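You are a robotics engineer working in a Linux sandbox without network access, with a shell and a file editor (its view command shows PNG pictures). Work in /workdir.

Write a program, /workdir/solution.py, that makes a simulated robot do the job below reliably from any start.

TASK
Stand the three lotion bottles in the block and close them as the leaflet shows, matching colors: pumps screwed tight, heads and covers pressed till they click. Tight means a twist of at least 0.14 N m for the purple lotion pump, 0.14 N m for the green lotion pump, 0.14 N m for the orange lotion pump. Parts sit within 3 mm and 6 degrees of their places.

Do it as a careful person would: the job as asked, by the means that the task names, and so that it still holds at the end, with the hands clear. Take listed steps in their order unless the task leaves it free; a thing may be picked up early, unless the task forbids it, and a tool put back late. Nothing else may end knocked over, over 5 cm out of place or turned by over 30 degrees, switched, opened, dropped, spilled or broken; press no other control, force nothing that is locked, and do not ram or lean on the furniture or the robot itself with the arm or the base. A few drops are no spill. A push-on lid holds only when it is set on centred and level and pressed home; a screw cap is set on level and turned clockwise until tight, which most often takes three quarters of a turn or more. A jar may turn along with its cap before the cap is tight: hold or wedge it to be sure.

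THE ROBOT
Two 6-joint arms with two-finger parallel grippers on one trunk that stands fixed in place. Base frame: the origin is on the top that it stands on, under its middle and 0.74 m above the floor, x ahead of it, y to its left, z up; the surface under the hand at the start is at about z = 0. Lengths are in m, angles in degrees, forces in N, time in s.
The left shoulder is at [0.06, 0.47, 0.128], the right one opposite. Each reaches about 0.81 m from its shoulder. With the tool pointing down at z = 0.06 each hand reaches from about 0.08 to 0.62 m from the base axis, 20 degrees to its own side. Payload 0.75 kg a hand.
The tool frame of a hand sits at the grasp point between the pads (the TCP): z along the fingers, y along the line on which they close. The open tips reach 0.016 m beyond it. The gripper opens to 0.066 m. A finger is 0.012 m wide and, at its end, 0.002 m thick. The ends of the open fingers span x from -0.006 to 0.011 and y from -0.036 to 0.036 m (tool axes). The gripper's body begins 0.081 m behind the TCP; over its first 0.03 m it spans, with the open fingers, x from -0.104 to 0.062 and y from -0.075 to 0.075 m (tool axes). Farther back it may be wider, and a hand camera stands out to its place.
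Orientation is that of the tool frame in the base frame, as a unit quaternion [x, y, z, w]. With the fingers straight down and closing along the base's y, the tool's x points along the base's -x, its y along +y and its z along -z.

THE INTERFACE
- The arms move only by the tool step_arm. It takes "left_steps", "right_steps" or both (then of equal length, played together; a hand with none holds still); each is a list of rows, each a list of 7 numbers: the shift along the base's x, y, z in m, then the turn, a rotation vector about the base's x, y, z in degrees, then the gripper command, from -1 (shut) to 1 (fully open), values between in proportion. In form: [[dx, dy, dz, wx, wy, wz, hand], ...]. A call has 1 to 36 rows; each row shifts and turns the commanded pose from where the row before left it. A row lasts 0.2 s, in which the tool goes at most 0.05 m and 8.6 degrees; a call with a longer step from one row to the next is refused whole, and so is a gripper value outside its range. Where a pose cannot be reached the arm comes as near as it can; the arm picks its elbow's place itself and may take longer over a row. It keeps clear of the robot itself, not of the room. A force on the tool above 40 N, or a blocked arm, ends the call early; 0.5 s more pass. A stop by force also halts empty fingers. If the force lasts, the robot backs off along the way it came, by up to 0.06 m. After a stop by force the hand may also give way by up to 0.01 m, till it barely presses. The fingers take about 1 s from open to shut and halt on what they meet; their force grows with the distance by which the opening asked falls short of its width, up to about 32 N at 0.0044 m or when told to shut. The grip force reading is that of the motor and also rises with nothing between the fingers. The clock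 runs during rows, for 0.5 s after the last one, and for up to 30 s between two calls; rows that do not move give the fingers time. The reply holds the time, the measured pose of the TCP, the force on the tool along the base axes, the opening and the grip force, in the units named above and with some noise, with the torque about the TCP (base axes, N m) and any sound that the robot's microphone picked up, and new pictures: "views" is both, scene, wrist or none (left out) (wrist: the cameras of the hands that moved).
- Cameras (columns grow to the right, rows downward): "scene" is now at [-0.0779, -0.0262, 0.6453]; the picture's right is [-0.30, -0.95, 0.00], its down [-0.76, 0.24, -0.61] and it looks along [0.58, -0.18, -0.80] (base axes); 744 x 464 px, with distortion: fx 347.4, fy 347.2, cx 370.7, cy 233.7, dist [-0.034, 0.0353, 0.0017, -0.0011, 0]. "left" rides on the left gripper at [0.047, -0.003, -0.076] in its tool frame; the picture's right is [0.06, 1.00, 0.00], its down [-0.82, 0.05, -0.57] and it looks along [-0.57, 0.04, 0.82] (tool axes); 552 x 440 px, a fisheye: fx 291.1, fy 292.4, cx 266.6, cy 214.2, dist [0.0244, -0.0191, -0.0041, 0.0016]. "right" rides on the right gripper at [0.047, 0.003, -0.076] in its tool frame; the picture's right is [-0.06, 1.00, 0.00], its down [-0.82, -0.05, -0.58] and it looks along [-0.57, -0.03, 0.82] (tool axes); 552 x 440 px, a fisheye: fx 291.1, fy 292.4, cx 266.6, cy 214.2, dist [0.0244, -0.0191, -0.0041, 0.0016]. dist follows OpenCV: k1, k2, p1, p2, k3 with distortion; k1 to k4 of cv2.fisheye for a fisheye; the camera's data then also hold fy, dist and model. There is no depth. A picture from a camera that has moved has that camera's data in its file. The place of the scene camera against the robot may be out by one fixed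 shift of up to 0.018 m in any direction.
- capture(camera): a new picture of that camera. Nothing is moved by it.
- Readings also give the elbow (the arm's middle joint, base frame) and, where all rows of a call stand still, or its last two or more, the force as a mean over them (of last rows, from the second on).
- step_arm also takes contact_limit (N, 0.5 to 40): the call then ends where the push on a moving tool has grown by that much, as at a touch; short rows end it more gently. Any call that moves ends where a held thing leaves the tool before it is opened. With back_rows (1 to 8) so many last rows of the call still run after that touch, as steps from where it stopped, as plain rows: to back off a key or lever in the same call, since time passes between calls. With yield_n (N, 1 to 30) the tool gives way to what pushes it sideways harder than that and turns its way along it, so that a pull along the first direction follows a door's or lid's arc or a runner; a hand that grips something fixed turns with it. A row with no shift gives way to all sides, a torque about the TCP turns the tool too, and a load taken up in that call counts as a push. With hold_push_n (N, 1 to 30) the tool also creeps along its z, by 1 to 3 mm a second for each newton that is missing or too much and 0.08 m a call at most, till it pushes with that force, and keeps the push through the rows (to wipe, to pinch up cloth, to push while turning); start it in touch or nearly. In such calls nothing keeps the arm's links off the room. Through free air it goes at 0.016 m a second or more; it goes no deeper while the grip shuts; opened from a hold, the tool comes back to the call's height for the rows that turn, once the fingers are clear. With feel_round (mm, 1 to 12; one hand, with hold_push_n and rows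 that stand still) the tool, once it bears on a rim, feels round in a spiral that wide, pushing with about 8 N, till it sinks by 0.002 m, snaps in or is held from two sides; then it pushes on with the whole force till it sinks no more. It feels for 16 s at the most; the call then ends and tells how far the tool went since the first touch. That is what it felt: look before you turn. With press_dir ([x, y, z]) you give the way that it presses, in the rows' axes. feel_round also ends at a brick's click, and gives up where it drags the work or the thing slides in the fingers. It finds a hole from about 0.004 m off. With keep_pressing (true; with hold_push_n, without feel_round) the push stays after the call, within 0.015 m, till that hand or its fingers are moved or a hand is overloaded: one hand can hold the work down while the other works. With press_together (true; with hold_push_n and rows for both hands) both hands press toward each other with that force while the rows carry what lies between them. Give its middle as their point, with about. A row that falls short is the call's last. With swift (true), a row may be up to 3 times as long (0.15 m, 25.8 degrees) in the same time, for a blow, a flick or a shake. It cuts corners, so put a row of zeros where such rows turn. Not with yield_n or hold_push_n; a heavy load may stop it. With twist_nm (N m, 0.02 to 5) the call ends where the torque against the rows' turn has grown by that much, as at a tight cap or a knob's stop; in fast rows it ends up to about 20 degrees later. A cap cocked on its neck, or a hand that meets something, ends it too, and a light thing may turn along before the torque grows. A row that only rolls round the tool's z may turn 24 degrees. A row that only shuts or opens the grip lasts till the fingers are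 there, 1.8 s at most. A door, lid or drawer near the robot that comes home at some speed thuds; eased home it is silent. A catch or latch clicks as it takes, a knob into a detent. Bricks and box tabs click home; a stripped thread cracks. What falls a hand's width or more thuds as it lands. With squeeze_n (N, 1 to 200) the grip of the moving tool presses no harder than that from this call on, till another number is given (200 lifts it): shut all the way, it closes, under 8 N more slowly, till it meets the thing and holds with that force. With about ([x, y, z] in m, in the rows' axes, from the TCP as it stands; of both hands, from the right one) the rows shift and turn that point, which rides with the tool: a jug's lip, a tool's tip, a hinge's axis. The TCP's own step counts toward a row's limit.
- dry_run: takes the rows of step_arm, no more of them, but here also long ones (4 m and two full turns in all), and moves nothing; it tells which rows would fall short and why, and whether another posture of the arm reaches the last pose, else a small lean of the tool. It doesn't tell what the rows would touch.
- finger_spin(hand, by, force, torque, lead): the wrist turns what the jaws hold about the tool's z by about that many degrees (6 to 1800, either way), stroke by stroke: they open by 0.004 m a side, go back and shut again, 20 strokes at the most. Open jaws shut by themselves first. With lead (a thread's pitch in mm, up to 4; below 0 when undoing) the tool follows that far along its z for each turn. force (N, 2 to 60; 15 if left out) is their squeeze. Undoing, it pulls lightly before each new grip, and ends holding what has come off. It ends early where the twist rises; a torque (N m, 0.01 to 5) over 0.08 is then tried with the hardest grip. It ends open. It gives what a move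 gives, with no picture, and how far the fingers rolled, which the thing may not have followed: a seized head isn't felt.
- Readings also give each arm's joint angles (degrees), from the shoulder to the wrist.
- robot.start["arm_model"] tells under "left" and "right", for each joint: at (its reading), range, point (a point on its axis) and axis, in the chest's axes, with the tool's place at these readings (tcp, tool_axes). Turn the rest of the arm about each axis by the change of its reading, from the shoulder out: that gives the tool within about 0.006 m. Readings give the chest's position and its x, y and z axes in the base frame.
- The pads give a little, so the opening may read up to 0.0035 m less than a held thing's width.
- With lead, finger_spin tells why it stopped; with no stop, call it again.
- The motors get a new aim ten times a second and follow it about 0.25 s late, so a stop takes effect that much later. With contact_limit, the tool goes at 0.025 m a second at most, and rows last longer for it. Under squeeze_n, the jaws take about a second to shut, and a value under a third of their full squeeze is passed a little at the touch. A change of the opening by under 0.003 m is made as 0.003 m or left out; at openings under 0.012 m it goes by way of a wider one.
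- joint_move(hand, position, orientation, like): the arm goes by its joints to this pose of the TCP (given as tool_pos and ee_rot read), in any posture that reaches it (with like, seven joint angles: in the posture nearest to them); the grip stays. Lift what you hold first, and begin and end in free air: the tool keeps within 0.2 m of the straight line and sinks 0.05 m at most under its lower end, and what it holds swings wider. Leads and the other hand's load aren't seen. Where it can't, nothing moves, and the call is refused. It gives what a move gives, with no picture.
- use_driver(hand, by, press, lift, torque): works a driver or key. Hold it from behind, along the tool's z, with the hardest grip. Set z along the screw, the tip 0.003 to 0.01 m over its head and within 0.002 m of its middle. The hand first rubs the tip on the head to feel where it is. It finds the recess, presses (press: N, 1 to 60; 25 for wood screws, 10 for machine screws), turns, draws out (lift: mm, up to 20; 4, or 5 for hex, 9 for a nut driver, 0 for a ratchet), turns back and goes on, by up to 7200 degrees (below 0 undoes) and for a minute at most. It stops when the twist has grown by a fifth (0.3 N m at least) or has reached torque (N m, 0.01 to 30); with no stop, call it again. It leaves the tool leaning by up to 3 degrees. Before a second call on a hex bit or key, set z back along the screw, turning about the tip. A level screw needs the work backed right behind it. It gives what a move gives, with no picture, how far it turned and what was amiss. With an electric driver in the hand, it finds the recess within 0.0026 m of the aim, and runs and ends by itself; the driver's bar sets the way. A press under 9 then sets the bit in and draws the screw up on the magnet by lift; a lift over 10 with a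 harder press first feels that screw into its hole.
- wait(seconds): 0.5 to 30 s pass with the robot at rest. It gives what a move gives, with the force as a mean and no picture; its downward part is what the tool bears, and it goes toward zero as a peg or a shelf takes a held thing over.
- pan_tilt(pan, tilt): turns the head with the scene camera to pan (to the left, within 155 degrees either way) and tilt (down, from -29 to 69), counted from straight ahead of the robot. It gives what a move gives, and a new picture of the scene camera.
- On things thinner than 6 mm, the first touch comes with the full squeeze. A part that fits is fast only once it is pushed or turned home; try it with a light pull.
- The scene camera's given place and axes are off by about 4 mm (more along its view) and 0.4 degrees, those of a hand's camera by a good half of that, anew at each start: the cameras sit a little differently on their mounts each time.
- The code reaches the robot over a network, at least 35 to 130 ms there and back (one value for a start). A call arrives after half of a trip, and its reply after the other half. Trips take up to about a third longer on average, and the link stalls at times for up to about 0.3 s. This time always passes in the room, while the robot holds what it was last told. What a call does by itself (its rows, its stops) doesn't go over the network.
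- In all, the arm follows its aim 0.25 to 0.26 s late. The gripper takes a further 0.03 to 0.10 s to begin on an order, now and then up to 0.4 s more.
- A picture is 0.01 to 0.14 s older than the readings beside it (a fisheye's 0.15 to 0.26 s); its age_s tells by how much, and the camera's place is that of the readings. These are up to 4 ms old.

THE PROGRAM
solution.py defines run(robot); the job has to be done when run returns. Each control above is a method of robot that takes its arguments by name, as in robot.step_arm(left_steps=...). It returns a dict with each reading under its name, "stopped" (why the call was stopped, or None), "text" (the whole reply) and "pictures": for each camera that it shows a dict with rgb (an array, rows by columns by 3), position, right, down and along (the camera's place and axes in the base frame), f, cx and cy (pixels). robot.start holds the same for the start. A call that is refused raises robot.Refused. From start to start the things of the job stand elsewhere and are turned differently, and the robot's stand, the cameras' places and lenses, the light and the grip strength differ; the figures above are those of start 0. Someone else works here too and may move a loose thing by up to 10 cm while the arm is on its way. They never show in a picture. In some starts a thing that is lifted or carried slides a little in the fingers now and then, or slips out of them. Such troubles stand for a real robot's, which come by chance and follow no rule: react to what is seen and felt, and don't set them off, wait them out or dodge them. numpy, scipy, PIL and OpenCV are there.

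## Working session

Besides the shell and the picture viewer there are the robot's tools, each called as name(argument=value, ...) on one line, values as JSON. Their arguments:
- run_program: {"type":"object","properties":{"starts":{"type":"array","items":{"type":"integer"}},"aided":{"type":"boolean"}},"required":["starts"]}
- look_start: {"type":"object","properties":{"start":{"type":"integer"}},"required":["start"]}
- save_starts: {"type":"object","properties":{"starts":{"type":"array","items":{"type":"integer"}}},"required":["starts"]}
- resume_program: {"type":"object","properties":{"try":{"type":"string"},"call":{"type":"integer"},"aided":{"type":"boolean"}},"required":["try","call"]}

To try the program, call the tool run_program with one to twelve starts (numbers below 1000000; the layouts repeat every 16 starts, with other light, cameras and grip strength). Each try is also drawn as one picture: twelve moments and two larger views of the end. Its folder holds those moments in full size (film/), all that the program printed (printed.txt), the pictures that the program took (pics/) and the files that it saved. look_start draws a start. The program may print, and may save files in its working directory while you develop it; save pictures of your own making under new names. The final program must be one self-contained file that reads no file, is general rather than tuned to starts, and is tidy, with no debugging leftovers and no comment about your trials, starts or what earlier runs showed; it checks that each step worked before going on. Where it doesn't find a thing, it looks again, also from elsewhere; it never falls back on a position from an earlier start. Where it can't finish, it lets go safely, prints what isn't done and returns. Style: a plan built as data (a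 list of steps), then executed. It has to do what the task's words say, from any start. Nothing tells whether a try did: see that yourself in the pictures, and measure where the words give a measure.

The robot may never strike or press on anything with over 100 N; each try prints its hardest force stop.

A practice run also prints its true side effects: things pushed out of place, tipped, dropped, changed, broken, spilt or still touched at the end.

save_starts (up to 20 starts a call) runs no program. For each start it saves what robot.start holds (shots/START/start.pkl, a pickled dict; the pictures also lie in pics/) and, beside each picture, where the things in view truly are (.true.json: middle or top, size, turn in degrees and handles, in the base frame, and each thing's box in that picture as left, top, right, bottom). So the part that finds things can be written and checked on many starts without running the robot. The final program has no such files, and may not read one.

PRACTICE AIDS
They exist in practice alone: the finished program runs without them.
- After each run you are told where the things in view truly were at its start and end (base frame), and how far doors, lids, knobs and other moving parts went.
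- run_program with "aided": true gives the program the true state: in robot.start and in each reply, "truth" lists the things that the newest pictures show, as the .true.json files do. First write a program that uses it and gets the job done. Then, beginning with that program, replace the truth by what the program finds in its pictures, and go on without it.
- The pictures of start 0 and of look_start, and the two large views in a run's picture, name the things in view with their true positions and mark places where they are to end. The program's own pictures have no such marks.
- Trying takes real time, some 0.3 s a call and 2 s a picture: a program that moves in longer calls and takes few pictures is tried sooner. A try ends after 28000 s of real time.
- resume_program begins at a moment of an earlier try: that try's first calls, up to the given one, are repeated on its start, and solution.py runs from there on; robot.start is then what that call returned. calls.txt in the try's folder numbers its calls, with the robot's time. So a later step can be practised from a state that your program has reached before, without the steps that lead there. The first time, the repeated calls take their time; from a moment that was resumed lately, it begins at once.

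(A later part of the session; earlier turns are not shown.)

```bash
cd /workdir && cat src/d_parts.py
```

```text
# ---------------------------------------------------------------- the parts

@dataclass
class Shape:
    """A kind of part. Its z points up when it is assembled; a bottle's label looks along -x."""
    coloured: list
    pale: list
    grips: list  # height on the axis, reach of the finger tips beyond it, width; the first serves to assemble
    squeeze: float = 200
    weight: float = 0.0

    def __post_init__(self):
        self.solids = self.coloured + self.pale
        self.half, self.round = self.coloured[0].half, self.coloured[0].round
        self.edges = np.vstack([np.insert(solid_edges(s), 13, i, 1) for i, s in enumerate(self.solids)])
        self.balls = self.edges[::3, [0, 1, 2, 12]]
        self.radius = norm(self.balls).max()
        self.bottom, self.top = (self.edges[:, 2] - self.edges[:, 12]).min(), (self.edges[:, 2] + self.edges[:, 12]).max()


def solid_edges(solid):
    """Samples of the lines that can outline a solid: point, tangent, both faces' normals, rounding."""
    r, _, h = solid.half
    sides, low, high = (24, 0.0005, min(0.001, r / 4)) if solid.round else (4, 0.004, 0.004)
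    rows, count = [], max(2, round(h / 0.002))
    for k in range(sides):
        out, along = rot(Z * 2 * np.pi * k / sides).T[:2]
        beside = rot(Z * 2 * np.pi / sides) @ out
        corner = (r - low) * (unit(out + beside) if solid.round else out + beside)
        rows += [[*corner + z * Z, *Z, *out, *beside, low] for z in (h - high) * ((2 * np.arange(count) + 1) / count - 1)]
        for end, bevel in ((-1, low), (1, high)) if r > 0.005 or k % 2 == 0 else ():
            rows += [[*(r - bevel) * (out + s * along) + end * (h - bevel) * Z, *along, *out, *end * Z, bevel]
                     for s in ([0] if solid.round else np.linspace(-0.9, 0.9, 9))]
    rows = np.array(rows)
    return np.c_[carry(solid.T, rows[:, :3]), rows[:, 3:]]


SHAPES = {
    "bottle": Shape([box((0, 0, 0), (0.021, 0.021, 0.035)), cylinder(0.0113, 0.035, 0.0502)], [],
                    [(0.011, 0.010, 0.042)], squeeze=22, weight=1.25),
    "pump": Shape([cylinder(0.015, -0.00925, 0.0096), cylinder(0.0118, 0.0096, 0.01525)],
                  [cylinder(0.0034, 0.01525, 0.02775), cylinder(0.0048, -0.0255, -0.00925),
                   cylinder(0.0018, -0.06725, -0.0255)],
                  [(0.0, 0.006, 0.030), (0.0245, 0.006, 0.007), (-0.021, 0.007, 0.010), (-0.04, 0.007, 0.004),
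                   (-0.058, 0.007, 0.004)]),
    "head": Shape([cylinder(0.0085, -0.0085, 0.0085)], [], [(0.0005, 0.0043, 0.017)]),
    "cover": Shape([cylinder(0.015, -0.017, 0.017)], [], [(0.002, 0.008, 0.030)]),
}
FLIP = pose(turn=rot(X * np.pi))


@dataclass(eq=False)
class Part:
    colour: str
    kind: str
    T: np.ndarray = None
    quality: float = 0.0
    failures: int = 0
    done: bool = False

    def __str__(self):
        return f"{self.colour} {self.kind}"

    @property
    def shape(self):
        return SHAPES[self.kind]

    @property
    def middle(self):
        return self.T[:3, 3]

    @property
    def upright(self):
        return self.T[2, 2] > np.cos(15 * DEG)

    @property
    def solids(self):
        if self.T is None:
            return []
        return [s.placed(self.T, self.colour) for s in self.shape.coloured] + [s.placed(self.T) for s in self.shape.pale]


def outline(part, T, view, solids):
    """The part's visible edge samples: point, tangent, outward, paleness, whether its colour is on both sides."""
    shape, eye, edges = part.shape, carry(inv(T), view.eye), part.shape.edges
    sight = unit(eye - edges[:, :3])
    first, second = (sight * edges[:, 6:9]).sum(1), (sight * edges[:, 9:12]).sum(1)
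    pale, sharp = edges[:, 13] >= len(shape.coloured), (edges[:, 6:9] * edges[:, 9:12]).sum(1) < 0.5
    within = sharp & (np.minimum(first, second) > 0.2) & ~pale
    chosen = within | ((first > 0) != (second > 0))
    edges, within, pale, sight = edges[chosen], within[chosen], pale[chosen], sight[chosen]
    between, across = unit(edges[:, 6:9] + edges[:, 9:12]), unit(np.cross(edges[:, 3:6], sight))
    outward = np.where(within[:, None], between, across * np.sign((across * between).sum(1, keepdims=True)))
    points, seen = edges[:, :3] + edges[:, 12:13] * outward, np.ones(len(edges), bool)
    for i, solid in enumerate(shape.solids if len(shape.solids) > 1 else []):
        seen &= ~solid.hides(eye, points) | (edges[:, 13] == i)
        if i < len(shape.coloured):
            within |= solid.hides(eye, points + 0.001 * outward - 0.1 * sight) & (edges[:, 13] != i)
    rows = place_edges(np.c_[points, edges[:, 3:6], outward, pale, within, edges[:, 11:]][seen], T)
    rows = rows[view.sees(rows[:, :3] + 0.0015 * unit(view.eye - rows[:, :3]), solids)]
    beyond = rows[:, :3] + 0.001 * rows[:, 6:9]
    for solid in (s for s in solids if s.colour == part.colour):
        rows[solid.hides(view.eye, 2 * beyond - view.eye), 10] = 1
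    return rows


def measure(part, T, view, solids, reach):
    """Searches for the part's edges: Jacobian by its twist, offsets (m), strength, resolution, edges."""
    edges = outline(part, T, view, solids)
    if len(edges) < 6:
        return None
    uv, normals = image_normals(view, edges)
    scale, pale, within = view.pixels_per_metre(T[:3, 3]), edges[:, 9:10] > 0, edges[:, 10:11] > 0

    def weigh(line, change, size):
        inner, outer = (view.tint_at(part.colour, line + k * normals[:, None]) for k in (-1.7, 1.7))
        border = np.maximum(inner - outer, 0) + 0.5 * np.minimum(inner, 0.3) * (outer < 0.5)
        rim = np.maximum(np.where(change.sum(2) < 0, 0.5, 0.2), within * (outer - inner))
        trust = np.where(pale, rim, np.where(within, 0.4 * ramp(np.maximum(inner, outer), 0, 0.3), border))
        return trust * np.minimum(size / 12, 1) * (1 + size / 100) * view.at(view.usable, line)

    offsets, strength = edge_offsets(view, uv, normals, max(2, round(reach * scale)), weigh)
    g = view.gradient(edges[:, :3], normals)
    size = norm(g)
    g = g / size[:, None]
    return np.c_[np.cross(edges[:, :3] - T[:3, 3], g), g], offsets / size, np.minimum(strength, 1), size, edges


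def spread(turn, shift, axes=np.eye(3)):
    """The information matrix of a twist with these deviations (degrees, m) along the given axes."""
    sigma = np.r_[np.broadcast_to(turn, 3) * DEG, np.broadcast_to(shift, 3)]
    both = np.kron(np.eye(2), axes)
    return both @ np.diag(sigma ** -2) @ both.T


def fit(part, T, views, solids, prior, reaches=(0.005, 0.004, 0.003, 0.002, 0.0015, 0.001)):
    """Fits the part's outline to the views, from T. Returns the pose and how well it fits, 0 to 1."""
    start, quality = T, 0.0
    alike = [s for s in solids if s.colour == part.colour and s.distance(T[:3, 3]) < 0.12]
    others = [s for s in solids if s.colour != part.colour]
    hiding = [alike + in_the_way(others, view.eye, T[:3, 3], part.shape.radius + reaches[0]) for view in views]
    for reach in reaches:
        found = [m for view, screens in zip(views, hiding) if (m := measure(part, T, view, screens, reach))]
        if not found:
            return T, 0.0
        J, offsets, strength, scale, edges = (np.concatenate(column) for column in zip(*found))
        width, step, gone = 0.4 * reach + 0.5 / scale, np.zeros(6), twist_between(start, T)
        for _ in range(4):
            miss = offsets - J @ step
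            w = strength / (1 + (miss / width) ** 2) ** 2 / (2 * width) ** 2
            step += np.linalg.solve(J.T @ (J * w[:, None]) + prior, J.T @ (w * miss) - prior @ (gone + step))
        T = nudged(T, step)
        met = np.exp(-0.5 * ((offsets - J @ step) / (0.0003 + 0.2 * reach + 0.4 / scale)) ** 2) * strength
        worth = np.array([1, 0.4, 0.8])[edges[:, 9:11].sum(1).astype(int)] * np.minimum(scale, 1500)
        quality = float(met @ np.minimum(scale, 1500) / (worth.sum() + 4000))
    return T, quality


def best_views(point, views, solids, count):
    """The sharpest views that show the neighbourhood of a point."""
    cloud = point + 0.011 * np.vstack([np.eye(3), -np.eye(3)[:2]])
    worth = [v.sees(cloud, in_the_way(solids, v.eye, point, 0.011)).mean() * v.pixels_per_metre(point) for v in views]
    return [views[i] for i in np.argsort(worth)[::-1][:count] if worth[i] > 100]


def face_colours(T, points, normal, view, solids):
    """The colours at points on a face of a part and this view's worth, which is 0 if it sees them badly."""
    points = carry(T, points)
    facing = unit(view.eye - points.mean(0)) @ T[:3, :3] @ normal
    if facing < 0.25 or not view.sees(points, in_the_way(solids, view.eye, T[:3, 3], 0.04)).all():
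        return None, 0.0
    return sample(view.image, view.project(points)), facing ** 2 * view.pixels_per_metre(T[:3, 3]) / 1000


def label_sign(part, T, view, solids):
    """Above 0 if the face along -x of T shows the white label over its coloured foot; and the view's worth."""
    points = [[-0.021, y, z] for z in (0.003, 0.009, 0.015, -0.014, -0.018, -0.022) for y in (-0.009, 0, 0.009)]
    colours, worth = face_colours(T, points, -X, view, solids)
    if not worth:
        return 0.0, 0.0
    label, foot = (np.median(c / c.mean(1, keepdims=True), 0) / view.white - 1 for c in np.split(colours + 1, 2))
    return 4 * (0.55 - label @ foot / (foot @ foot + 1e-6)), worth


def bore_sign(part, T, view, solids):
    """Above 0 if the end along -z of T is a hollow, unevenly dark, and not a flat face; and the view's worth."""
    points = [rot(Z * k * np.pi / 6) @ [r, 0, -1] * part.shape.half for r in (0.2, 0.45, 0.7) for k in range(12)]
    colours, worth = face_colours(T, points, -Z, view, solids)
    if not worth:
        return 0.0, 0.0
    dark, bright = np.percentile(colours.max(1), [10, 85]) + 2
    body = np.percentile(sample(view.image, view.project(carry(T, 0.7 * part.shape.balls[:, :3]))).max(1), 70) + 2
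    return 4 * np.log(bright / dark / 1.3) + 2 * np.log(0.35 * body / dark), worth


def orient(part, views, solids):
    """Turns the part's frame to its label or open end. Returns how clear the choice was."""
    if part.kind == "pump":
        return 1.0
    if part.kind == "bottle":
        options, sign = [part.T @ pose(turn=rot(Z * k * np.pi / 2)) for k in range(4)], label_sign
    else:
        options, sign = [part.T, part.T @ FLIP], bore_sign
    signs, worths = np.array([[sign(part, T, view, solids) for view in views] for T in options]).transpose(2, 0, 1)
    scores = (np.clip(signs, -1, 1) * worths).sum(1) / (worths.sum(1) + 0.15)
    part.T = options[scores.argmax()]
    return float(np.diff(np.sort(scores))[-1])


VOXEL = 0.005
VOXELS = np.stack(np.meshgrid(np.arange(-0.02, 0.64, VOXEL), np.arange(-0.5, 0.5, VOXEL),
                              np.arange(0.003, 0.15, VOXEL), indexing="ij"), -1).astype(np.float32)


def colour_votes(views, solids):
    """Per colour and voxel: the share of the views that show that colour there."""
    points = VOXELS.reshape(-1, 3)
    hits = np.zeros(len(points), np.float32)
    for view in views:
        strong = (np.max(list(view.tint.values()), 0) > 100) & view.usable
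        for i in range(0, len(points), 50000):
            hits[i:i + 50000] += view.at(strong, view.project(points[i:i + 50000]))
    index = np.nonzero(hits >= 2)[0]
    for solid in solids:
        index = index[solid.distance(points[index]) > 0.002]
    tints, weights = np.zeros((2, len(COLOURS), len(index)))
    for view in views:
        uv = view.project(points[index])
        weight = view.sees(points[index], solids) * np.minimum(view.pixels_per_metre(points[index]) / 1000, 1)
        tint = np.array([view.tint_at(colour, uv) for colour in COLOURS])
        tints += weight * tint
        weights += weight * (1 - 0.8 * (tint.max(0) - tint))
    votes = np.zeros((len(COLOURS), len(points)), np.float32)
    votes[:, index] = ramp(tints / (weights + 0.35), 0.35, 0.75)
    return dict(zip(COLOURS, votes.reshape(-1, *VOXELS.shape[:3])))


def blobs(votes, size, count):
    """The middles of the clearest lumps of about this size in the votes."""
    inner, outer = (ndimage.gaussian_filter(votes, k * size / VOXEL, mode="constant") for k in (0.27, 0.6))
    score = inner - outer
    peaks = np.argwhere((score == ndimage.maximum_filter(score, 5)) & (score > 0.05))
    return [VOXELS[tuple(p)].astype(float) for p in sorted(peaks, key=lambda p: -score[tuple(p)])[:count]]


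def support_height(point, solids):
    """The height of the first surface below a point."""
    line = np.linspace(point, point * [1, 1, 0], 200)
    inside = np.min([s.distance(line) for s in solids], 0) < 0
    return line[inside.argmax(), 2] if inside.any() else 0.0


def resting_poses(part, middle, floor):
    """The ways in which the part may stand or lie near a point, to start a fit from."""
    turns = {"bottle": 8, "pump": 16}.get(part.kind, 4)
    options = [rot(Z * yaw * DEG) for yaw in ((0, 30, 60) if part.kind == "bottle" else (0,))]
    options += [rot(Z * k * np.pi / max(turns / 2, 4)) @ rot(Y * np.pi / 2) for k in range(turns)]
    if part.kind == "pump":
        options += [rot(Z * k * np.pi / 4) @ rot(Y * slope * DEG) for k in range(8) for slope in (78, 123)]
    for R in options:
        height = np.abs(R[2]) @ part.shape.half if abs(R[2, 2]) > 0.9 else part.shape.half[0]
        yield pose(np.r_[middle[:2] - 0.003 * R[:2, 2] * (len(part.shape.solids) > 1), floor + height], R)


def tumbled_poses(part, middle):
    """The part around a point, leaning every way."""
    for slope, count in ((22, 5), (45, 9), (68, 12), (112, 12), (135, 9), (158, 5), (180, 1)):
        for k, roll in itertools.product(range(count), (0,) if part.shape.round else (0, 30, 60)):
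            yield pose(middle, rot(Z * 2 * np.pi * k / count) @ rot(Y * slope * DEG) @ rot(Z * roll * DEG))


def fit_near(part, middle, views, solids, tumbled=False):
    """The best pose of the part around a point, and its quality."""
    views = best_views(middle, views, solids, 6)
    if tumbled:
        starts, prior = tumbled_poses(part, middle), spread(8, 0.008)
    else:
        starts, prior = resting_poses(part, middle, support_height(middle, solids)), spread((1, 1, 6), (0.01, 0.01, 0.0006))
    fits = [fit(part, T, views[:4], solids, prior, (0.007, 0.005, 0.003)) for T in starts]
    fits = [fit(part, T, views, solids, spread(10, 0.01), (0.003, 0.002, 0.0015, 0.001))
            for T, _ in sorted(fits, key=lambda f: -f[1])[:4]]
    T, quality = max(fits, key=lambda f: f[1])
    return T, quality * (1 if rests(part, T, solids) else 0.75) * (0.9 if tumbled else 1)


def rests(part, T, solids):
    """Whether the part at T lies on something, neither floating nor sunk in."""
    balls = part.shape.balls
    points = carry(T, balls[:, :3])
    gaps = np.min([s.distance(points) for s in solids], 0) - balls[:, 3]
    lowered = np.min([s.distance(points - 0.003 * Z) for s in solids], 0) - balls[:, 3]
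    return ((lowered < 0.001) & (lowered < gaps - 0.002)).any() and np.percentile(gaps, 3) > -0.003


def fit_again(part, T, views, solids):
    """Fits the part near a known pose. A bottle's neck is left out where a pump may be on it."""
    if part.kind == "bottle" and T[2, 2] > 0.9:
        solids = [*solids, cylinder(0.015, 0.0355, 0.06).placed(T, part.colour)]
    return fit(part, T, best_views(T[:3, 3], views, solids, 6), solids, spread(8, 0.005))


def candidates(part, seat, middles, views, solids):
    """Poses of the part with their qualities: on its seat, around the middles, askew on its seat, tumbled."""

    def from_seat(rise, turn):
        T, quality = fit_again(part, seat @ pose(rise * Z, rot(turn * 9 * DEG)), views, solids)
        return T, quality * (quality > 0.5)

    yield from_seat(0, 0 * Z)
    yield from (fit_near(part, middle, views, solids) for middle in middles)
    yield from itertools.starmap(from_seat, itertools.product((0.005, 0.014, 0.024), (0 * Z, X, -X, Y, -Y)))
    yield from (fit_near(part, middle, views, solids, True) for middle in middles[:3] if part.quality < 0.55)


def find_parts(seats, views, solids):
    """Finds each part on its seat or anywhere on the table; where one is not found, its pose is None."""
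    votes, solids = colour_votes(views, solids), [TABLE, *solids]
    sizes = {"bottle": 0.05, "cover": 0.03, "pump": 0.026, "head": 0.017}
    for kind, size in sizes.items():
        for part in (p for p in seats if p.kind == kind):
            part.T, part.quality = None, 0.0
            for T, quality in candidates(part, seats[part], blobs(votes[part.colour], size, 6), views, solids):
                if quality > max(part.quality, 0.3):
                    part.T, part.quality = T, quality
                if part.quality > 0.65:
                    break
            for solid in part.solids:
                votes[part.colour][solid.distance(VOXELS) < 0.005] = 0
            solids += part.solids
```

```bash
cd /workdir && cat src/f_plan.py
```

```text
# ---------------------------------------------------------------- clearance and paths

JOINT_LOW = np.array([-170, -25, 26, -165, 15, -168]) * DEG
JOINT_HIGH = np.array([170, 67, 160, 165, 120, 168]) * DEG
STAND = [cylinder(0.06, 0, 0.7)] + [cylinder(radius, 0, top).placed(pose(SHOULDER[hand] * [1, 1, 0]))
                                    for hand in HANDS for radius, top in ((0.125, 0.025), (0.08, 0.17))]
WALLS = [box((0.3, side * 0.7, 0.5), (1, 0.1, 0.5)) for side in (-1, 1)] + [box((0.82, 0, 0.5), (0.1, 1, 0.5))]
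BODY_BALLS = np.array([[x, y, -0.085, 0.018] for x in (-0.01, 0.01) for y in np.linspace(-0.064, 0.064, 6)]
                      + [[0.051, 0, -0.080, 0.017], [0.035, 0, -0.092, 0.016], [-0.055, 0, -0.115, 0.028]]
                      + [[x, y, z, 0.016] for x, z in ((-0.075, -0.103), (-0.098, -0.098), (-0.105, -0.120),
                                                       (-0.08, -0.128)) for y in (-0.013, 0.013)]
                      + [[0, 0, z, 0.042] for z in (-0.125, -0.16, -0.2)])


@functools.cache
def hand_balls(opening):
    """Balls (x, y, z, radius) in tool axes that outline the hand, with some room to spare."""
    sections, balls = np.array(FINGER_SECTIONS)[::-1], []
    for side, z in itertools.product((-1, 1), np.r_[0.016, 0.012, 0.007, np.arange(0, -0.07, -0.008)]):
        x0, x1, y0, y1 = (np.interp(z, sections[:, 0], column) for column in sections[:, 1:].T)
        spare = np.interp(z, [-0.04, 0.012], [0.002, 0.0003])
        balls += [[x, side * (opening / 2 + y), z, spare] for x in np.linspace(x0, x1, 3) for y in (y0, y1)]
    return np.vstack([balls, BODY_BALLS])


def ball_gaps(T, balls, solids, enough=0.03):
    """For each pose in the stack T: the least gap between the balls, carried by it, and the solids."""
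    gaps = np.full(len(T), enough)
    if len(T) == 0:
        return gaps
    groups = np.pad(balls, ((0, -len(balls) % 12), (0, 0)), "edge").reshape(-1, 12, 4)
    middles, turns = groups[..., :3].mean(1), T[:, :3, :3].transpose(0, 2, 1)
    radii = (norm(groups[..., :3] - middles[:, None]) + groups[..., 3]).max(1) + enough
    middles = middles @ turns + T[:, None, :3, 3]
    low, high = middles.min(0) - radii[:, None], middles.max(0) + radii[:, None]
    for solid in solids:
        extent = np.abs(solid.T[:3, :3]) @ solid.half
        near = np.nonzero(((low < solid.T[:3, 3] + extent) & (high > solid.T[:3, 3] - extent)).all(1))[0]
        if len(near):
            i, k = np.nonzero(solid.distance(middles[:, near]) < radii[near])
            points = groups[near[k], :, :3] @ turns[i] + T[i, None, :3, 3]
            np.minimum.at(gaps, i, (solid.distance(points) - groups[near[k], :, 3]).min(1))
    return gaps


def elbow_of(hand, q):
    heading, slope = SIDE[hand] * q[..., 0], q[..., 1] + CRANK
    way = np.stack([np.cos(heading) * np.sin(slope), np.sin(heading) * np.sin(slope), np.cos(slope)], -1)
    return SHOULDER[hand] + UPPER_ARM * way


def posture_ok(hand, T, q, solids):
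    """Which postures keep within the joints' range, with the forearm clear of hand and solids."""
    ok = ((q > JOINT_LOW) & (q < JOINT_HIGH)).all(1)
    elbow, wrist = elbow_of(hand, q[ok]), carry_each(T[ok], -HAND_LENGTH * Z)
    forearm = elbow[:, None] + np.linspace(0, 0.9, 8)[:, None] * (wrist - elbow)[:, None]
    clear = norm(forearm - carry_each(T[ok], np.array([-0.09, 0, -0.117]))[:, None]).min(1) > 0.07
    for solid in solids:
        if solid.T[2, 3] + solid.half.max() > 0.16 and solid is not TABLE:
            clear &= solid.distance(forearm).min(1) > 0.04
    ok[ok] = clear
    return ok


def arm_solids(hand, T):
    """Solids that hold an arm whose tool is at T."""
    joints = [SHOULDER[hand], np.nan_to_num(elbow_of(hand, inverse(hand, T))), carry(T, -HAND_LENGTH * Z)]
    limbs = [cylinder(0.05, -0.03, norm(b - a) + 0.03).placed(pose(a, turn_onto(Z, unit(b - a))))
             for a, b in zip(joints, joints[1:])]
    return limbs + [box((-0.025, 0, -0.11), (0.095, 0.08, 0.045)).placed(T), box((0, 0, -0.025), (0.03, 0.065, 0.042)).placed(T)]


def joint_path(hand, a, b):
    """Joint angles from a to b, spaced to be played as rows, slower near both ends."""
    sweep = max(np.abs(b - a).max(), np.abs(b - a)[[1, 2, 4]].sum() / 2)
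    step = twist_between(forward(hand, a), forward(hand, b))
    n = int(max(norm(step[3:]) / 0.03, norm(step[:3]) / (7 * DEG), sweep / (7 * DEG))) + 2
    share = np.arange(1, n + 1) / n
    return a + (share - 0.08 * np.sin(2 * np.pi * share))[:, None] * (b - a)


def waypoints(hand, q, chance):
    """Postures by which the hand may get away from q: higher, drawn back, aside, or nearer to a raised rest."""
    T, rest = forward(hand, q), np.r_[np.clip(q[0], 20 * DEG, 75 * DEG), 0, 75 * DEG, 0, 75 * DEG, q[5]]
    lifted = [shifted(T, up * Z) @ pose(-back * Z) for up in (0, 0.025, 0.05, 0.09, 0.15) for back in (0, 0.03, 0.07)]
    lifted += [shifted(T, rot(Z * way) @ shift) for way in ANGLES[::6] for shift in ([0.03, 0, 0.01], [0.06, 0, 0.06])]
    share = chance.uniform(0, 1, (60, 1))
    blends = q + share * (rest - q + chance.normal(0, DEG, (60, 6)) * [20, 10, 15, 15, 15, 25])
    found = np.vstack([q, inverse(hand, np.array(lifted[1:])), blends])
    return found[np.isfinite(found).all(1)]


def free_path(arm, goal, balls, solids, chance, margin):
    """A short joint path to the goal, over two waypoints, that keeps the balls clear of the solids."""
    tools = np.array([arm.calibration.tool(arm.hand, q) for q in (arm.q, goal)])
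    end_gaps = ball_gaps(tools, balls, solids)
    first, last = waypoints(arm.hand, arm.q, chance), waypoints(arm.hand, goal, chance)
    nodes = np.vstack([first, last])

    @functools.cache
    def leg(i, j):
        """The path between two nodes, or None if it is not clear."""
        if i == j:
            return nodes[:0]
        path = joint_path(arm.hand, nodes[i], nodes[j])
        postures = np.vstack([path, (path + np.vstack([nodes[i], path[:-1]])) / 2])
        T = np.array([arm.calibration.tool(arm.hand, q) for q in postures])
        away = norm(T[:, None, :3, 3] - tools[:, :3, 3])
        needed = np.minimum((end_gaps - 0.003 + 8 * margin * away).min(1), margin)
        ok = (posture_ok(arm.hand, T, postures, solids) | (away[:, 0] < 0.03)).all()
        return path if ok and (ball_gaps(T, balls, solids) >= needed).all() else None

    n = len(first)
    lengths = norm((nodes[:, None] - nodes) * [1, 1, 0.8, 0.4, 0.4, 0.2]) + 0.05 * (1 - np.eye(len(nodes)))
    totals = lengths[0, :n, None] + lengths[:n, n:] + lengths[n:, n]
    for _ in range(300):
        i, j = np.unravel_index(totals.argmin(), totals.shape)
        if leg(0, i) is None:
            totals[i] = np.inf
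        elif leg(n + j, n) is None:
            totals[:, j] = np.inf
        elif leg(i, n + j) is None:
            totals[i] += 0.06
            totals[:, j] += 0.06
            totals[i, j] = np.inf
        else:
            return np.vstack([leg(0, i), leg(i, n + j), leg(n + j, n)])
    return None


# ---------------------------------------------------------------- grasps, and routes by way of regrasps

PAD_MIDDLE, TIP_REACH = 0.0027, 0.016
ANGLES = np.arange(-180, 180, 7.5) * DEG
STATIONS = ((0.22, 0.0), (0.24, 0.09), (0.24, -0.09), (0.24, 0.2), (0.18, -0.2))


@dataclass
class Site:
    """A pose in which a part rests, and the shifts, each from there, by which it is lifted out."""
    T: np.ndarray
    way_out: np.ndarray
    lean: float = 61 * DEG
    seat: bool = False


@dataclass
class Grasp:
    hand: str
    tool: np.ndarray
    width: float
    opening: float
    cost: float


def grasp_pose(grip, turn, lean, middle=PAD_MIDDLE):
    """The tool in a part's axes."""
    return pose(grip[0] * Z, downward(turn, lean)) @ pose((-middle, 0, grip[1] - TIP_REACH))


@functools.cache
def holds_of(kind):
    """The ways in which a part can sit in the fingers: the tool in the part's axes, and the width."""
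    shape, tools, widths = SHAPES[kind], [], []
    for grip in shape.grips:
        poses = np.array([grasp_pose(grip, turn, lean) for turn in ANGLES[::48 if shape.round else 12] for lean in ANGLES])
        tools += list(poses[ball_gaps(poses, hand_balls(grip[2] + 0.002), shape.solids) > 0])
        widths += [grip[2]] * (len(tools) - len(widths))
    return np.array(tools), np.array(widths)


def withdrawn(shape, tool, share=1.0):
    """The tool drawn back along its fingers until it is clear of the part."""
    height, depth, _ = shape.grips[0]
    return tool @ pose(-share * max(shape.top - height + depth + 0.006, 0.038) * Z)


def about_axis(shape):
    """The turns about its axis that leave a part as it is."""
    return np.array([pose(turn=rot(Z * turn)) for turn in (ANGLES if shape.round else [0])])


def discomfort(q):
    """A cost for postures near the joints' limits or the end of the arm's reach."""
    limits = ramp(np.minimum(q - JOINT_LOW, JOINT_HIGH - q), 14 * DEG, 0)
    stretch = ramp(q[:, 2], 62 * DEG, 30 * DEG)
    return 0.3 * (limits ** 2).sum(1) + 0.25 * stretch ** 2 + 0.04 * q[:, 3] ** 2 + 0.01 * q[:, 5] ** 2


class Planner:
    """Plans the hands' poses for one part among the other solids; `chance` varies its choices."""

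    def __init__(self, calibration, part, obstacles, parked, chance=None):
        self.calibration, self.part, self.shape = calibration, part, part.shape
        self.obstacles, self.parked, self.chance = obstacles, parked, chance
        self.board = calibration.solids(["board"])[0]
        self.solids = [TABLE, self.board, *obstacles]
        self.holds, self.widths = holds_of(part.kind)
        self.main = self.widths == self.widths[0]

    def gaps(self, stages, opening):
        """The hand's clearance along each column of poses; that of its tips counts threefold."""
        balls, tools = hand_balls(round(opening, 4)), stages.reshape(-1, 4, 4)
        tips, rest = balls[balls[:, 2] >= 0], balls[balls[:, 2] < 0]
        gaps = np.minimum(3 * ball_gaps(tools, tips, self.solids, 0.003), ball_gaps(tools, rest, self.solids, 0.009))
        return gaps.reshape(stages.shape[:2]).min(0)

    def reach(self, hand, stages):
        """The discomfort of running through each column of tool poses; infinite where the arm cannot."""
        ok, cost, last = np.ones(stages.shape[1], bool), np.zeros(stages.shape[1]), None
        for tools in stages:
            q = self.calibration.joints(hand, tools)
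            ok[ok] = posture_ok(hand, tools[ok], q[ok], self.obstacles + self.parked[hand])
            ok &= last is None or np.abs(q - last).max(1) < 50 * DEG
            cost, last = np.fmax(cost, discomfort(q)), q
        return np.where(ok, cost, np.inf)

    def rate(self, site, tools, width):
        """Per hand and tool pose: the cost of taking or leaving the part at a site, and the opening to use."""
        lean, roll = np.arccos(np.clip(-tools[:, 2, 2], -1, 1)), np.abs(tools[:, 2, 1])
        index = np.nonzero((lean < site.lean) & (roll < (0.51 if site.seat else 0.73)))[0]
        stages = np.array([withdrawn(self.shape, tools), tools, *(tools + pose(s) - np.eye(4) for s in site.way_out)])
        costs = np.full((2, len(tools)), np.inf)
        costs[:, index] = [self.reach(hand, stages[:, index]) for hand in HANDS]
        index = index[np.isfinite(costs[:, index]).any(0)]
        carried = self.gaps(stages[1:, index], width)
        crowding, openings = np.full(len(tools), np.inf), np.zeros(len(tools))
        for play, extra in ((0.018, 0), (0.012, 0.05), (0.007, 0.3)):
            undecided = (crowding[index] > extra + 0.05) & (carried > -0.002)
            index, carried = index[undecided], carried[undecided]
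            back, at = stages[:2, index]
            gap = np.minimum(carried, self.gaps(np.array([at, 0.4 * back + 0.6 * at, back]), width + play))
            cost = np.where(gap > -0.002, extra + 1.2 * (1 - gap / 0.009) ** 2, np.inf)
            openings[index[cost < crowding[index]]] = width + play
            crowding[index] = np.minimum(crowding[index], cost)
        costs += crowding + 2 * roll ** 2 + (0.6 if site.seat else 0.25) * (lean / site.lean) ** 2
        return costs + (0 if self.chance is None else self.chance.uniform(0, 0.8, costs.shape)), openings

    def choose(self, site, tools, width, hands=HANDS):
        """The best of the tool poses at a site."""
        costs, openings = self.rate(site, tools, width)
        costs[[hand not in hands for hand in HANDS]] = np.inf
        h, i = np.unravel_index(costs.argmin(), costs.shape)
        return Grasp(HANDS[h], tools[i], width, openings[i], costs[h, i])

    def release(self, hold, site):
        """The best way to leave the held part at a site."""
        return self.choose(site, site.T @ about_axis(self.shape) @ inv(hold.grip), hold.width, [hold.arm.hand])

    def starts(self):
        """The part's present pose, with each way out that is free."""
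        T = self.part.T
        if self.shape.round and abs(T[2, 2]) < 0.95:
            T = T @ pose(turn=rot(Z * np.arctan2(T[2, 1], T[2, 0])))
        allowed = min(ball_gaps(T[None], self.shape.balls, self.obstacles)[0], 0.001) - 0.0015

        def free(*corners):
            shifts = np.vstack([np.linspace(a, b, 12) for a, b in zip((0 * Z, *corners), corners)])
            return ball_gaps(np.array([shifted(T, s) for s in shifts]), self.shape.balls, self.obstacles).min() > allowed

        if self.part.upright or free(0.09 * Z):
            return [Site(T, np.array([max(0.035, self.part.upright * (0.003 - self.shape.bottom)) * Z]))]
        sites = []
        for turn, lift in itertools.product(ANGLES[::6], (0.008, 0.022, 0.036)):
            slides = [rot(Z * turn) @ [slide, 0, lift] for slide in (0.012, 0.024, 0.036, 0.05, 0.07, 0.09, 0.11)]
            slides = [s for s in slides if free(lift * Z, s, s + (0.088 - lift) * Z)]
            sites += [Site(T, np.array([lift * Z, s, s + (0.078 - lift) * Z])) for s in slides[:2 if lift < 0.01 else 1]]
        return sites

    def stations(self):
        """Free, level spots where the part may be set down, in each useful posture."""
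        grid = np.array(list(itertools.product(np.arange(0.1, 0.3, 0.01), np.arange(-0.28, 0.281, 0.01), [0])))
        room = np.min([solid.distance(grid + 0.026 * Z) for solid in self.obstacles], 0)
        on_board = np.all([self.board.distance(grid + 0.03 * way) < 0 for way in (X, -X, Y, -Y)], 0)
        level = on_board | (self.board.distance(grid) > 0.04)
        R = self.part.T[:3, :3]
        side = np.abs(R[2, :2]).argmax()
        lying = rot(Y * np.pi / 2) if self.shape.round else turn_onto(R[:, side] * np.sign(R[2, side]), Z) @ R
        postures = [] if self.part.kind == "pump" else [(np.eye(3), self.shape.half[2])]
        if self.part.kind == "pump" or not self.part.upright:
            postures.append((lying, self.shape.half[0]))
        sites = []
        for anchor, (R, height) in itertools.product(STATIONS, postures):
            i = np.where(level, np.minimum(room, 0.07) - 0.25 * norm(grid[:, :2] - anchor), -1).argmax()
            place = grid[i] + (height + BOARD_TOP * on_board[i] + 0.0004) * Z
            poses = np.array([pose(place, rot(Z * turn) @ R) for turn in ANGLES[::48 if self.shape.round and R[2, 2] > 0.5 else 4]])
            sites += [Site(T, np.array([0.035 * Z])) for T in poses[ball_gaps(poses, self.shape.balls, self.obstacles) > 0.012]]
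        return sites

    def options(self, site, wanted):
        """Per hand and wanted hold: the cost of the best grasp at a site, and that grasp."""
        costs, grasps = np.full((2, len(self.holds)), np.inf), {}
        for width in set(self.widths[wanted]):
            index = np.nonzero(wanted & (self.widths == width))[0]
            tools = site.T @ about_axis(self.shape)[::2 if abs(site.T[2, 2]) > 0.95 else 1] @ self.holds[index, None]
            rated, openings = self.rate(site, tools.reshape(-1, 4, 4), width)
            rated, openings = rated.reshape(2, *tools.shape[:2]), openings.reshape(tools.shape[:2])
            costs[:, index] = rated.min(2) + 0.3 * ~self.main[index]
            for h, i in np.argwhere(np.isfinite(costs[:, index])):
                j = rated[h, i].argmin()
                grasps[h * len(self.holds) + index[i]] = Grasp(HANDS[h], tools[i, j], width, openings[i, j], rated[h, i, j])
        return costs.ravel(), grasps

    def pickups(self):
        return [(site, self.options(site, self.main | (site.T[2, 2] < 0.7))) for site in self.starts()]

    @property
    def difficulty(self):
        """The cost of the easiest grasp of the part where it is."""
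        return min([costs.min() for _, (costs, _) in self.pickups] + [9])

    def route(self, seat, direct):
        """The first leg of the cheapest route to the seat: the site to leave, the grasp, the site to go to."""
        if self.difficulty >= 9:
            raise Trouble(f"no hand can take the {self.part}")
        sites, options = map(list, zip((seat, self.options(seat, self.main)), *self.pickups))
        starts = slice(1, len(sites))
        usable = np.isfinite([costs for costs, _ in options[starts]]).reshape(-1, len(self.holds)).any(0)
        if not direct or min((costs + options[0][0]).min() for costs, _ in options[starts]) > 1.1:
            sites += self.stations()
            options += [self.options(site, self.main | usable) for site in sites[starts.stop:]]
        costs = np.array([costs for costs, _ in options])
        legs = np.array([1 + (row + costs).min(1) for row in costs])
        legs[:, starts] = np.inf
        legs[starts, 0] += 0 if direct else np.inf
        remaining = np.r_[0, np.full(len(sites) - 1, np.inf)]
        for _ in range(3):
            remaining = np.minimum(remaining, (legs + remaining).min(1))
        totals = legs[starts] + remaining
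        if not np.isfinite(totals).any():
            raise Trouble(f"there is no way to bring the {self.part} to its place")
        a, b = np.unravel_index(totals.argmin(), totals.shape)
        return sites[1 + a], options[1 + a][1][(costs[1 + a] + costs[b]).argmin()], sites[b]

    def stroke(self, middle):
        """The hand, and the longest run of tool poses, for turning the part clockwise about this middle."""
        site, best = Site(pose(middle), np.array([0 * Z])), (-np.inf, None, None)
        for lean in np.array([0, 5, -5, 10, -10, 18]) * DEG:
            tools = site.T @ about_axis(self.shape)[::-1] @ grasp_pose((0, 0.0025), 0, lean, 0)
            clear = self.gaps(tools[None], self.widths[0] + 0.016) > 0.006
            for hand, cost in zip(HANDS, np.where(clear, self.rate(site, tools, self.widths[0])[0], np.inf)):
                q = self.calibration.joints(hand, tools)
                for first, count in itertools.product(np.nonzero(np.isfinite(cost))[0], (9, 13, 19, 25, 33)):
                    run = (first + np.arange(count)) % len(tools)
                    worth = count / 33 - cost[run].max() - 3 * abs(lean) - 0.7 * (lean != 0)
                    if worth > best[0] and np.abs(np.diff(q[run], axis=0)).max() < 20 * DEG:
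                        best = worth, hand, tools[run]
        if best[1] is None:
            raise Trouble(f"no hand can turn the {self.part}")
        return best[1:]

    def viewpoint(self, side):
        """The hand and tool pose whose camera shows the part best from the given direction."""
        turns = [downward(yaw, lean * DEG) for yaw in ANGLES[::2] for lean in (-15, 0, 15, 30, 42)]
        tools = np.array([pose(self.part.middle - R @ (distance * SIGHT + CAMERA), R)
                          for R in turns for distance in (0.16, 0.2, 0.25)])
        eyes = carry_each(tools, CAMERA)
        clear = ball_gaps(tools, hand_balls(FULL_OPENING), self.solids + self.part.solids) > 0.02
        for solid in self.obstacles:
            clear &= ~solid.hides(self.part.middle, eyes)
        worth = unit(eyes - self.part.middle) @ side - 2 * norm(eyes - self.part.middle)
        worth = np.where(clear, worth - 0.3 * np.array([self.reach(hand, tools[None]) for hand in HANDS]), -np.inf)
        if not np.isfinite(worth).any():
            raise Trouble(f"no camera can look at the {self.part}")
        h, i = np.unravel_index(worth.argmax(), worth.shape)
        return HANDS[h], tools[i]
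```

```bash
cd /workdir && ls runs | tail -20; cat dev/dbg.sh; cat dev/calls.py; cat dev/truth.py; cat dev/ed.py; cat dev/allfake.sh
```

```text
021_start13
022_start13
023_start0
023_start13
024_start16
024_start18
024_start19
024_start25
025_start32
025_start34
025_start35
025_start36
025_start37
025_start38
025_start39
025_start40
025_start42
025_start43
025_start44
025_start46
#!/bin/bash
# dbg.sh RUN FROM TO : log lines between two calls, without survey noise
awk -v a=$2 -v b=$3 '$1>=a && $1<=b' /workdir/runs/$1*/dbg.txt | cut -c1-${4:-190}
import sys,pickle,numpy as np
run,a,b=sys.argv[1],int(sys.argv[2]),int(sys.argv[3])
log=pickle.load(open(f'/workdir/runs/{run}/log.pkl','rb'))
for i in range(a,min(b+1,len(log))):
    n,kw,r=log[i]
    h='left' if 'left_steps' in kw else 'right'
    s=np.array(kw.get(h+'_steps',[[0]*7]))
    o={k:v for k,v in kw.items() if 'steps' not in k}
    print(i,h[0],len(s),np.round(s[:,:3].sum(0)*1e3,1),np.round(s[:,3:6].sum(0),0),'g%.2f'%s[-1,6],o or '', 'z%.4f'%r[h+'_tool_pos'][2],'w%.1f gf%.0f'%(r[h+'_gripper_width']*1e3,r[h+'_gripper_force']),r.get(h+'_mean force',r[h+'_force']),r[h+'_torque'],r.get('heard') or '',(r['stopped'] or '')[:90], 'pic' if r['pictures'] else '')
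import sys,pickle,numpy as np
run,a,b=sys.argv[1],int(sys.argv[2]),int(sys.argv[3]); log=pickle.load(open(f'/workdir/runs/{run}/log.pkl','rb')); last={}
for i,(n,kw,r) in enumerate(log[:b+1]):
    for t in r.get('truth') or []:
        c=np.r_[np.array(t['centre'])*1e3,t.get('yaw',0)]; o=last.get(t['name'])
        if o is not None and i>=a and (np.abs(c-o[1])[:3].max()>1.6) and all(w in t['name'] for w in sys.argv[4:]): print(o[0],'->',i,t['name'],o[1].round(),c.round())
        last[t['name']]=(i,c)
import glob
def sub(a,b,n=1):
    """replace text in whichever source file holds it"""
    fs=[f for f in sorted(glob.glob('/workdir/src/[a-g]_*.py')) if a in open(f).read()]
    total=sum(open(f).read().count(a) for f in fs)
    assert total and (n==0 or total==n),(total,a)
    for f in fs: s=open(f).read(); open(f,'w').write(s.replace(a,b))
def between(a,z,b):
    """replace from the start of a up to (not including) z"""
    fs=[f for f in sorted(glob.glob('/workdir/src/[a-g]_*.py')) if a in open(f).read()]; assert len(fs)==1,(fs,a)
    s=open(fs[0]).read(); assert s.count(a)==1,a; i=s.index(a); j=s.index(z,i+1) if z else len(s); open(fs[0],'w').write(s[:i]+b+s[j:])
export OMP_NUM_THREADS=1 OPENBLAS_NUM_THREADS=1
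(timeout 550 python3 fake.py $1 > ../tmp/o1 2>&1 & timeout 550 python3 fake.py $2 > ../tmp/o2 2>&1; wait); cat ../tmp/o1 ../tmp/o2 | sed -z 's/All three bottles are closed.\n/ok/g'
```

```bash
cd /workdir && grep -h " stroke \|strokeplan" runs/025_start39/dbg.txt | cut -c1-170 | head -40; echo; grep -h " stroke \|strokeplan" runs/025_start32/dbg.txt | cut -c1-170 | head -40
```

```text
284 strokeplan left lean 0 count 33
291 t1048 stroke green pump 240 [-1.1 0.0 0.6][0.0 -0.1 0.1] F [4.3, -6.5, -0.2] T [0.04, 0.05, 0.04] heard None | None
294 strokeplan left lean 0 count 33
302 t1080 stroke green pump 240 [0.6 0.5 -1.8][-0.2 -0.4 0.6] F [4.4, -5.8, 0.3] T [0.18, 0.03, 0.07] heard None | None
305 strokeplan left lean 0 count 33
314 t1109 stroke green pump 67 [0.4 -0.3 -0.3][-0.0 -0.3 3.1] F [-0.2, 1.4, -0.7] T [-0.05, 0.01, 0.01] heard None | stopped in row 10 (left hand): the torque grew by the
317 strokeplan left lean 0 count 33
324 t1127 stroke green pump 7 [-0.9 -1.0 -0.2][-0.0 -0.1 -2.1] F [-1.4, 1.8, -0.7] T [-0.14, 0.13, -0.23] heard None | stopped in row 3 (left hand): the torque grew by th
448 strokeplan left lean 0 count 33
455 t1535 stroke purple pump 240 [1.7 0.8 -1.7][1.0 -0.1 0.8] F [1.4, -1.4, 5.4] T [-0.11, 0.0, 0.04] heard None | None
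458 strokeplan left lean 0 count 33
470 t1574 stroke purple pump 240 [0.8 -0.2 9.5][1.6 -0.4 0.8] F [-0.7, 1.4, 1.1] T [0.17, 0.19, 0.07] heard None | None
473 strokeplan left lean 0 count 33
902 strokeplan left lean 0 count 33
915 t3112 stroke orange pump 240 [0.2 0.1 -2.1][0.5 0.1 0.2] F [3.2, -6.0, 8.2] T [0.06, 0.04, -0.01] heard None | None
918 strokeplan left lean 0 count 33
925 t3144 stroke orange pump 240 [1.4 -0.4 4.9][-0.3 -0.5 0.3] F [2.0, -1.5, -2.4] T [-0.06, -0.07, 0.07] heard None | None
928 strokeplan left lean 0 count 33
938 t3173 stroke orange pump 60 [0.3 -0.4 -1.1][0.1 0.2 1.8] F [3.0, -6.4, 6.2] T [0.13, 0.11, -0.1] heard None | stopped in row 9 (left hand): the torque grew by the amo
941 strokeplan left lean 0 count 33
952 t3197 stroke orange pump 7 [1.5 -0.3 -0.2][-0.3 -0.2 2.2] F [5.1, -9.4, 6.5] T [0.08, 0.15, -0.13] heard None | stopped in row 3 (left hand): the torque grew by the a
1001 strokeplan left lean 0 count 33
1008 t3381 stroke orange pump 7 [0.3 -0.5 -0.5][0.2 0.1 3.5] F [-1.0, 2.4, 0.6] T [-0.05, -0.01, -0.28] heard None | stopped in row 3 (left hand): the torque grew by the 
1011 strokeplan left lean 0 count 33
1018 t3397 stroke orange pump 7 [0.3 -0.2 0.0][-0.0 0.1 -0.9] F [2.4, -5.0, 5.2] T [0.05, 0.19, -0.27] heard None | stopped in row 3 (left hand): the torque grew by the a
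1021 strokeplan left lean 0 count 33
1028 t3413 stroke orange pump 7 [0.5 0.4 -0.4][-0.0 0.1 -0.9] F [4.6, -7.2, 6.5] T [0.11, 0.18, -0.22] heard None | stopped in row 3 (left hand): the torque grew by the a

151 strokeplan right lean 0 count 33
158 t436 stroke orange pump 240 [-1.2 2.4 -1.9][-0.3 1.1 0.4] F [-2.5, -1.1, -0.2] T [0.18, -0.1, 0.06] heard None | None
161 strokeplan right lean 0 count 33
172 t472 stroke orange pump 240 [0.4 0.5 -1.8][-0.5 0.3 0.1] F [-0.8, -2.1, 1.0] T [-0.26, 0.17, 0.06] heard None | None
175 strokeplan right lean 0 count 33
184 t501 stroke orange pump 60 [-0.7 -1.3 -0.5][-0.6 0.1 2.9] F [0.9, 1.3, 1.3] T [-0.03, 0.05, -0.01] heard None | stopped in row 9 (right hand): the torque grew by the 
187 strokeplan right lean 0 count 33
198 t524 stroke orange pump 7 [0.9 -0.2 0.0][-0.1 -0.4 2.1] F [1.5, 2.3, 0.3] T [-0.07, 0.04, -0.19] heard None | stopped in row 3 (right hand): the torque grew by the am
227 strokeplan right lean 0 count 33
327 strokeplan left lean 0 count 33
333 t886 stroke purple pump 240 [1.5 0.5 -1.9][0.3 -0.4 0.2] F [1.8, -1.5, 2.0] T [-0.08, -0.15, 0.04] heard None | None
336 strokeplan left lean 0 count 33
347 t923 stroke purple pump 240 [0.2 -1.2 -0.5][1.2 -0.1 0.3] F [0.1, 1.0, 0.1] T [0.07, 0.0, 0.05] heard None | None
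350 strokeplan left lean 0 count 33
359 t951 stroke purple pump 60 [0.2 1.2 4.7][-0.4 1.0 0.4] F [-1.2, 2.4, -1.8] T [-0.03, 0.0, -0.04] heard None | stopped in row 9 (left hand): the torque grew by the amo
362 strokeplan left lean 0 count 33
369 t969 stroke purple pump 7 [-0.8 -0.2 -0.2][0.1 0.2 2.7] F [-1.5, 2.0, 2.4] T [0.0, -0.01, -0.22] heard None | stopped in row 3 (left hand): the torque grew by the amo
421 strokeplan left lean 0 count 33
432 t1138 stroke purple pump 7 [0.5 -0.2 0.2][-0.0 0.1 2.7] F [-1.3, 0.4, 0.1] T [-0.01, 0.01, -0.24] heard None | stopped in row 3 (left hand): the torque grew by the am
435 strokeplan left lean 0 count 33
447 t1161 stroke purple pump 7 [0.9 0.8 -0.0][0.0 -0.1 0.2] F [0.1, 0.0, -0.1] T [0.01, 0.06, -0.27] heard None | stopped in row 3 (left hand): the torque grew by the amo
450 strokeplan left lean 0 count 33
456 t1178 stroke purple pump 7 [-0.9 -0.7 -0.1][-0.1 -0.1 -0.7] F [-0.2, -1.0, 1.6] T [0.05, 0.14, -0.27] heard None | stopped in row 3 (left hand): the torque grew by th
508 strokeplan right lean 0 count 33
519 t1354 stroke green pump 240 [2.1 1.6 -1.2][-0.9 1.6 0.3] F [2.6, 2.2, 11.0] T [-0.26, 0.04, 0.06] heard None | None
522 strokeplan right lean 0 count 33
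534 t1391 stroke green pump 240 [1.3 1.3 2.9][-0.8 1.7 -0.1] F [3.9, 5.3, 0.7] T [-0.12, 0.05, 0.05] heard None | None
537 strokeplan right lean 0 count 33
544 t1416 stroke green pump 60 [-0.5 -0.4 -0.6][-0.3 0.3 3.4] F [-2.1, -2.5, -1.3] T [0.09, -0.02, -0.01] heard None | stopped in row 9 (right hand): the torque grew by t
547 strokeplan right lean 0 count 33
600 strokeplan left lean 0 count 33
612 t1601 stroke purple pump 7 [-1.1 -0.9 -0.1][0.0 -0.0 2.3] F [1.8, -2.5, 2.1] T [0.15, 0.09, -0.22] heard None | stopped in row 3 (left hand): the torque grew by the a
615 strokeplan left lean 0 count 33
622 t1617 stroke purple pump 7 [-0.4 -0.1 -0.4][-0.2 0.1 -1.4] F [0.3, -1.1, 1.6] T [-0.03, 0.11, -0.24] heard None | stopped in row 3 (left hand): the torque grew by the
625 strokeplan left lean 0 count 33
635 t1640 stroke purple pump 7 [-1.3 0.0 -0.2][0.1 0.3 2.2] F [-3.2, 3.3, -0.4] T [-0.02, 0.0, -0.13] heard None | stopped in row 3 (left hand): the torque grew by the am
685 strokeplan right lean 0 count 33
693 t1802 stroke green pump 7 [-0.3 0.6 -0.1][0.3 0.0 -0.3] F [-1.6, -1.2, 0.0] T [0.11, -0.07, -0.25] heard None | stopped in row 3 (right hand): the torque grew by the 
696 strokeplan right lean 0 count 33
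707 t1826 stroke green pump 7 [-0.7 0.0 0.4][-0.1 0.1 1.5] F [-0.6, 0.5, 0.5] T [0.04, -0.02, -0.17] heard None | stopped in row 3 (right hand): the torque grew by the am
```

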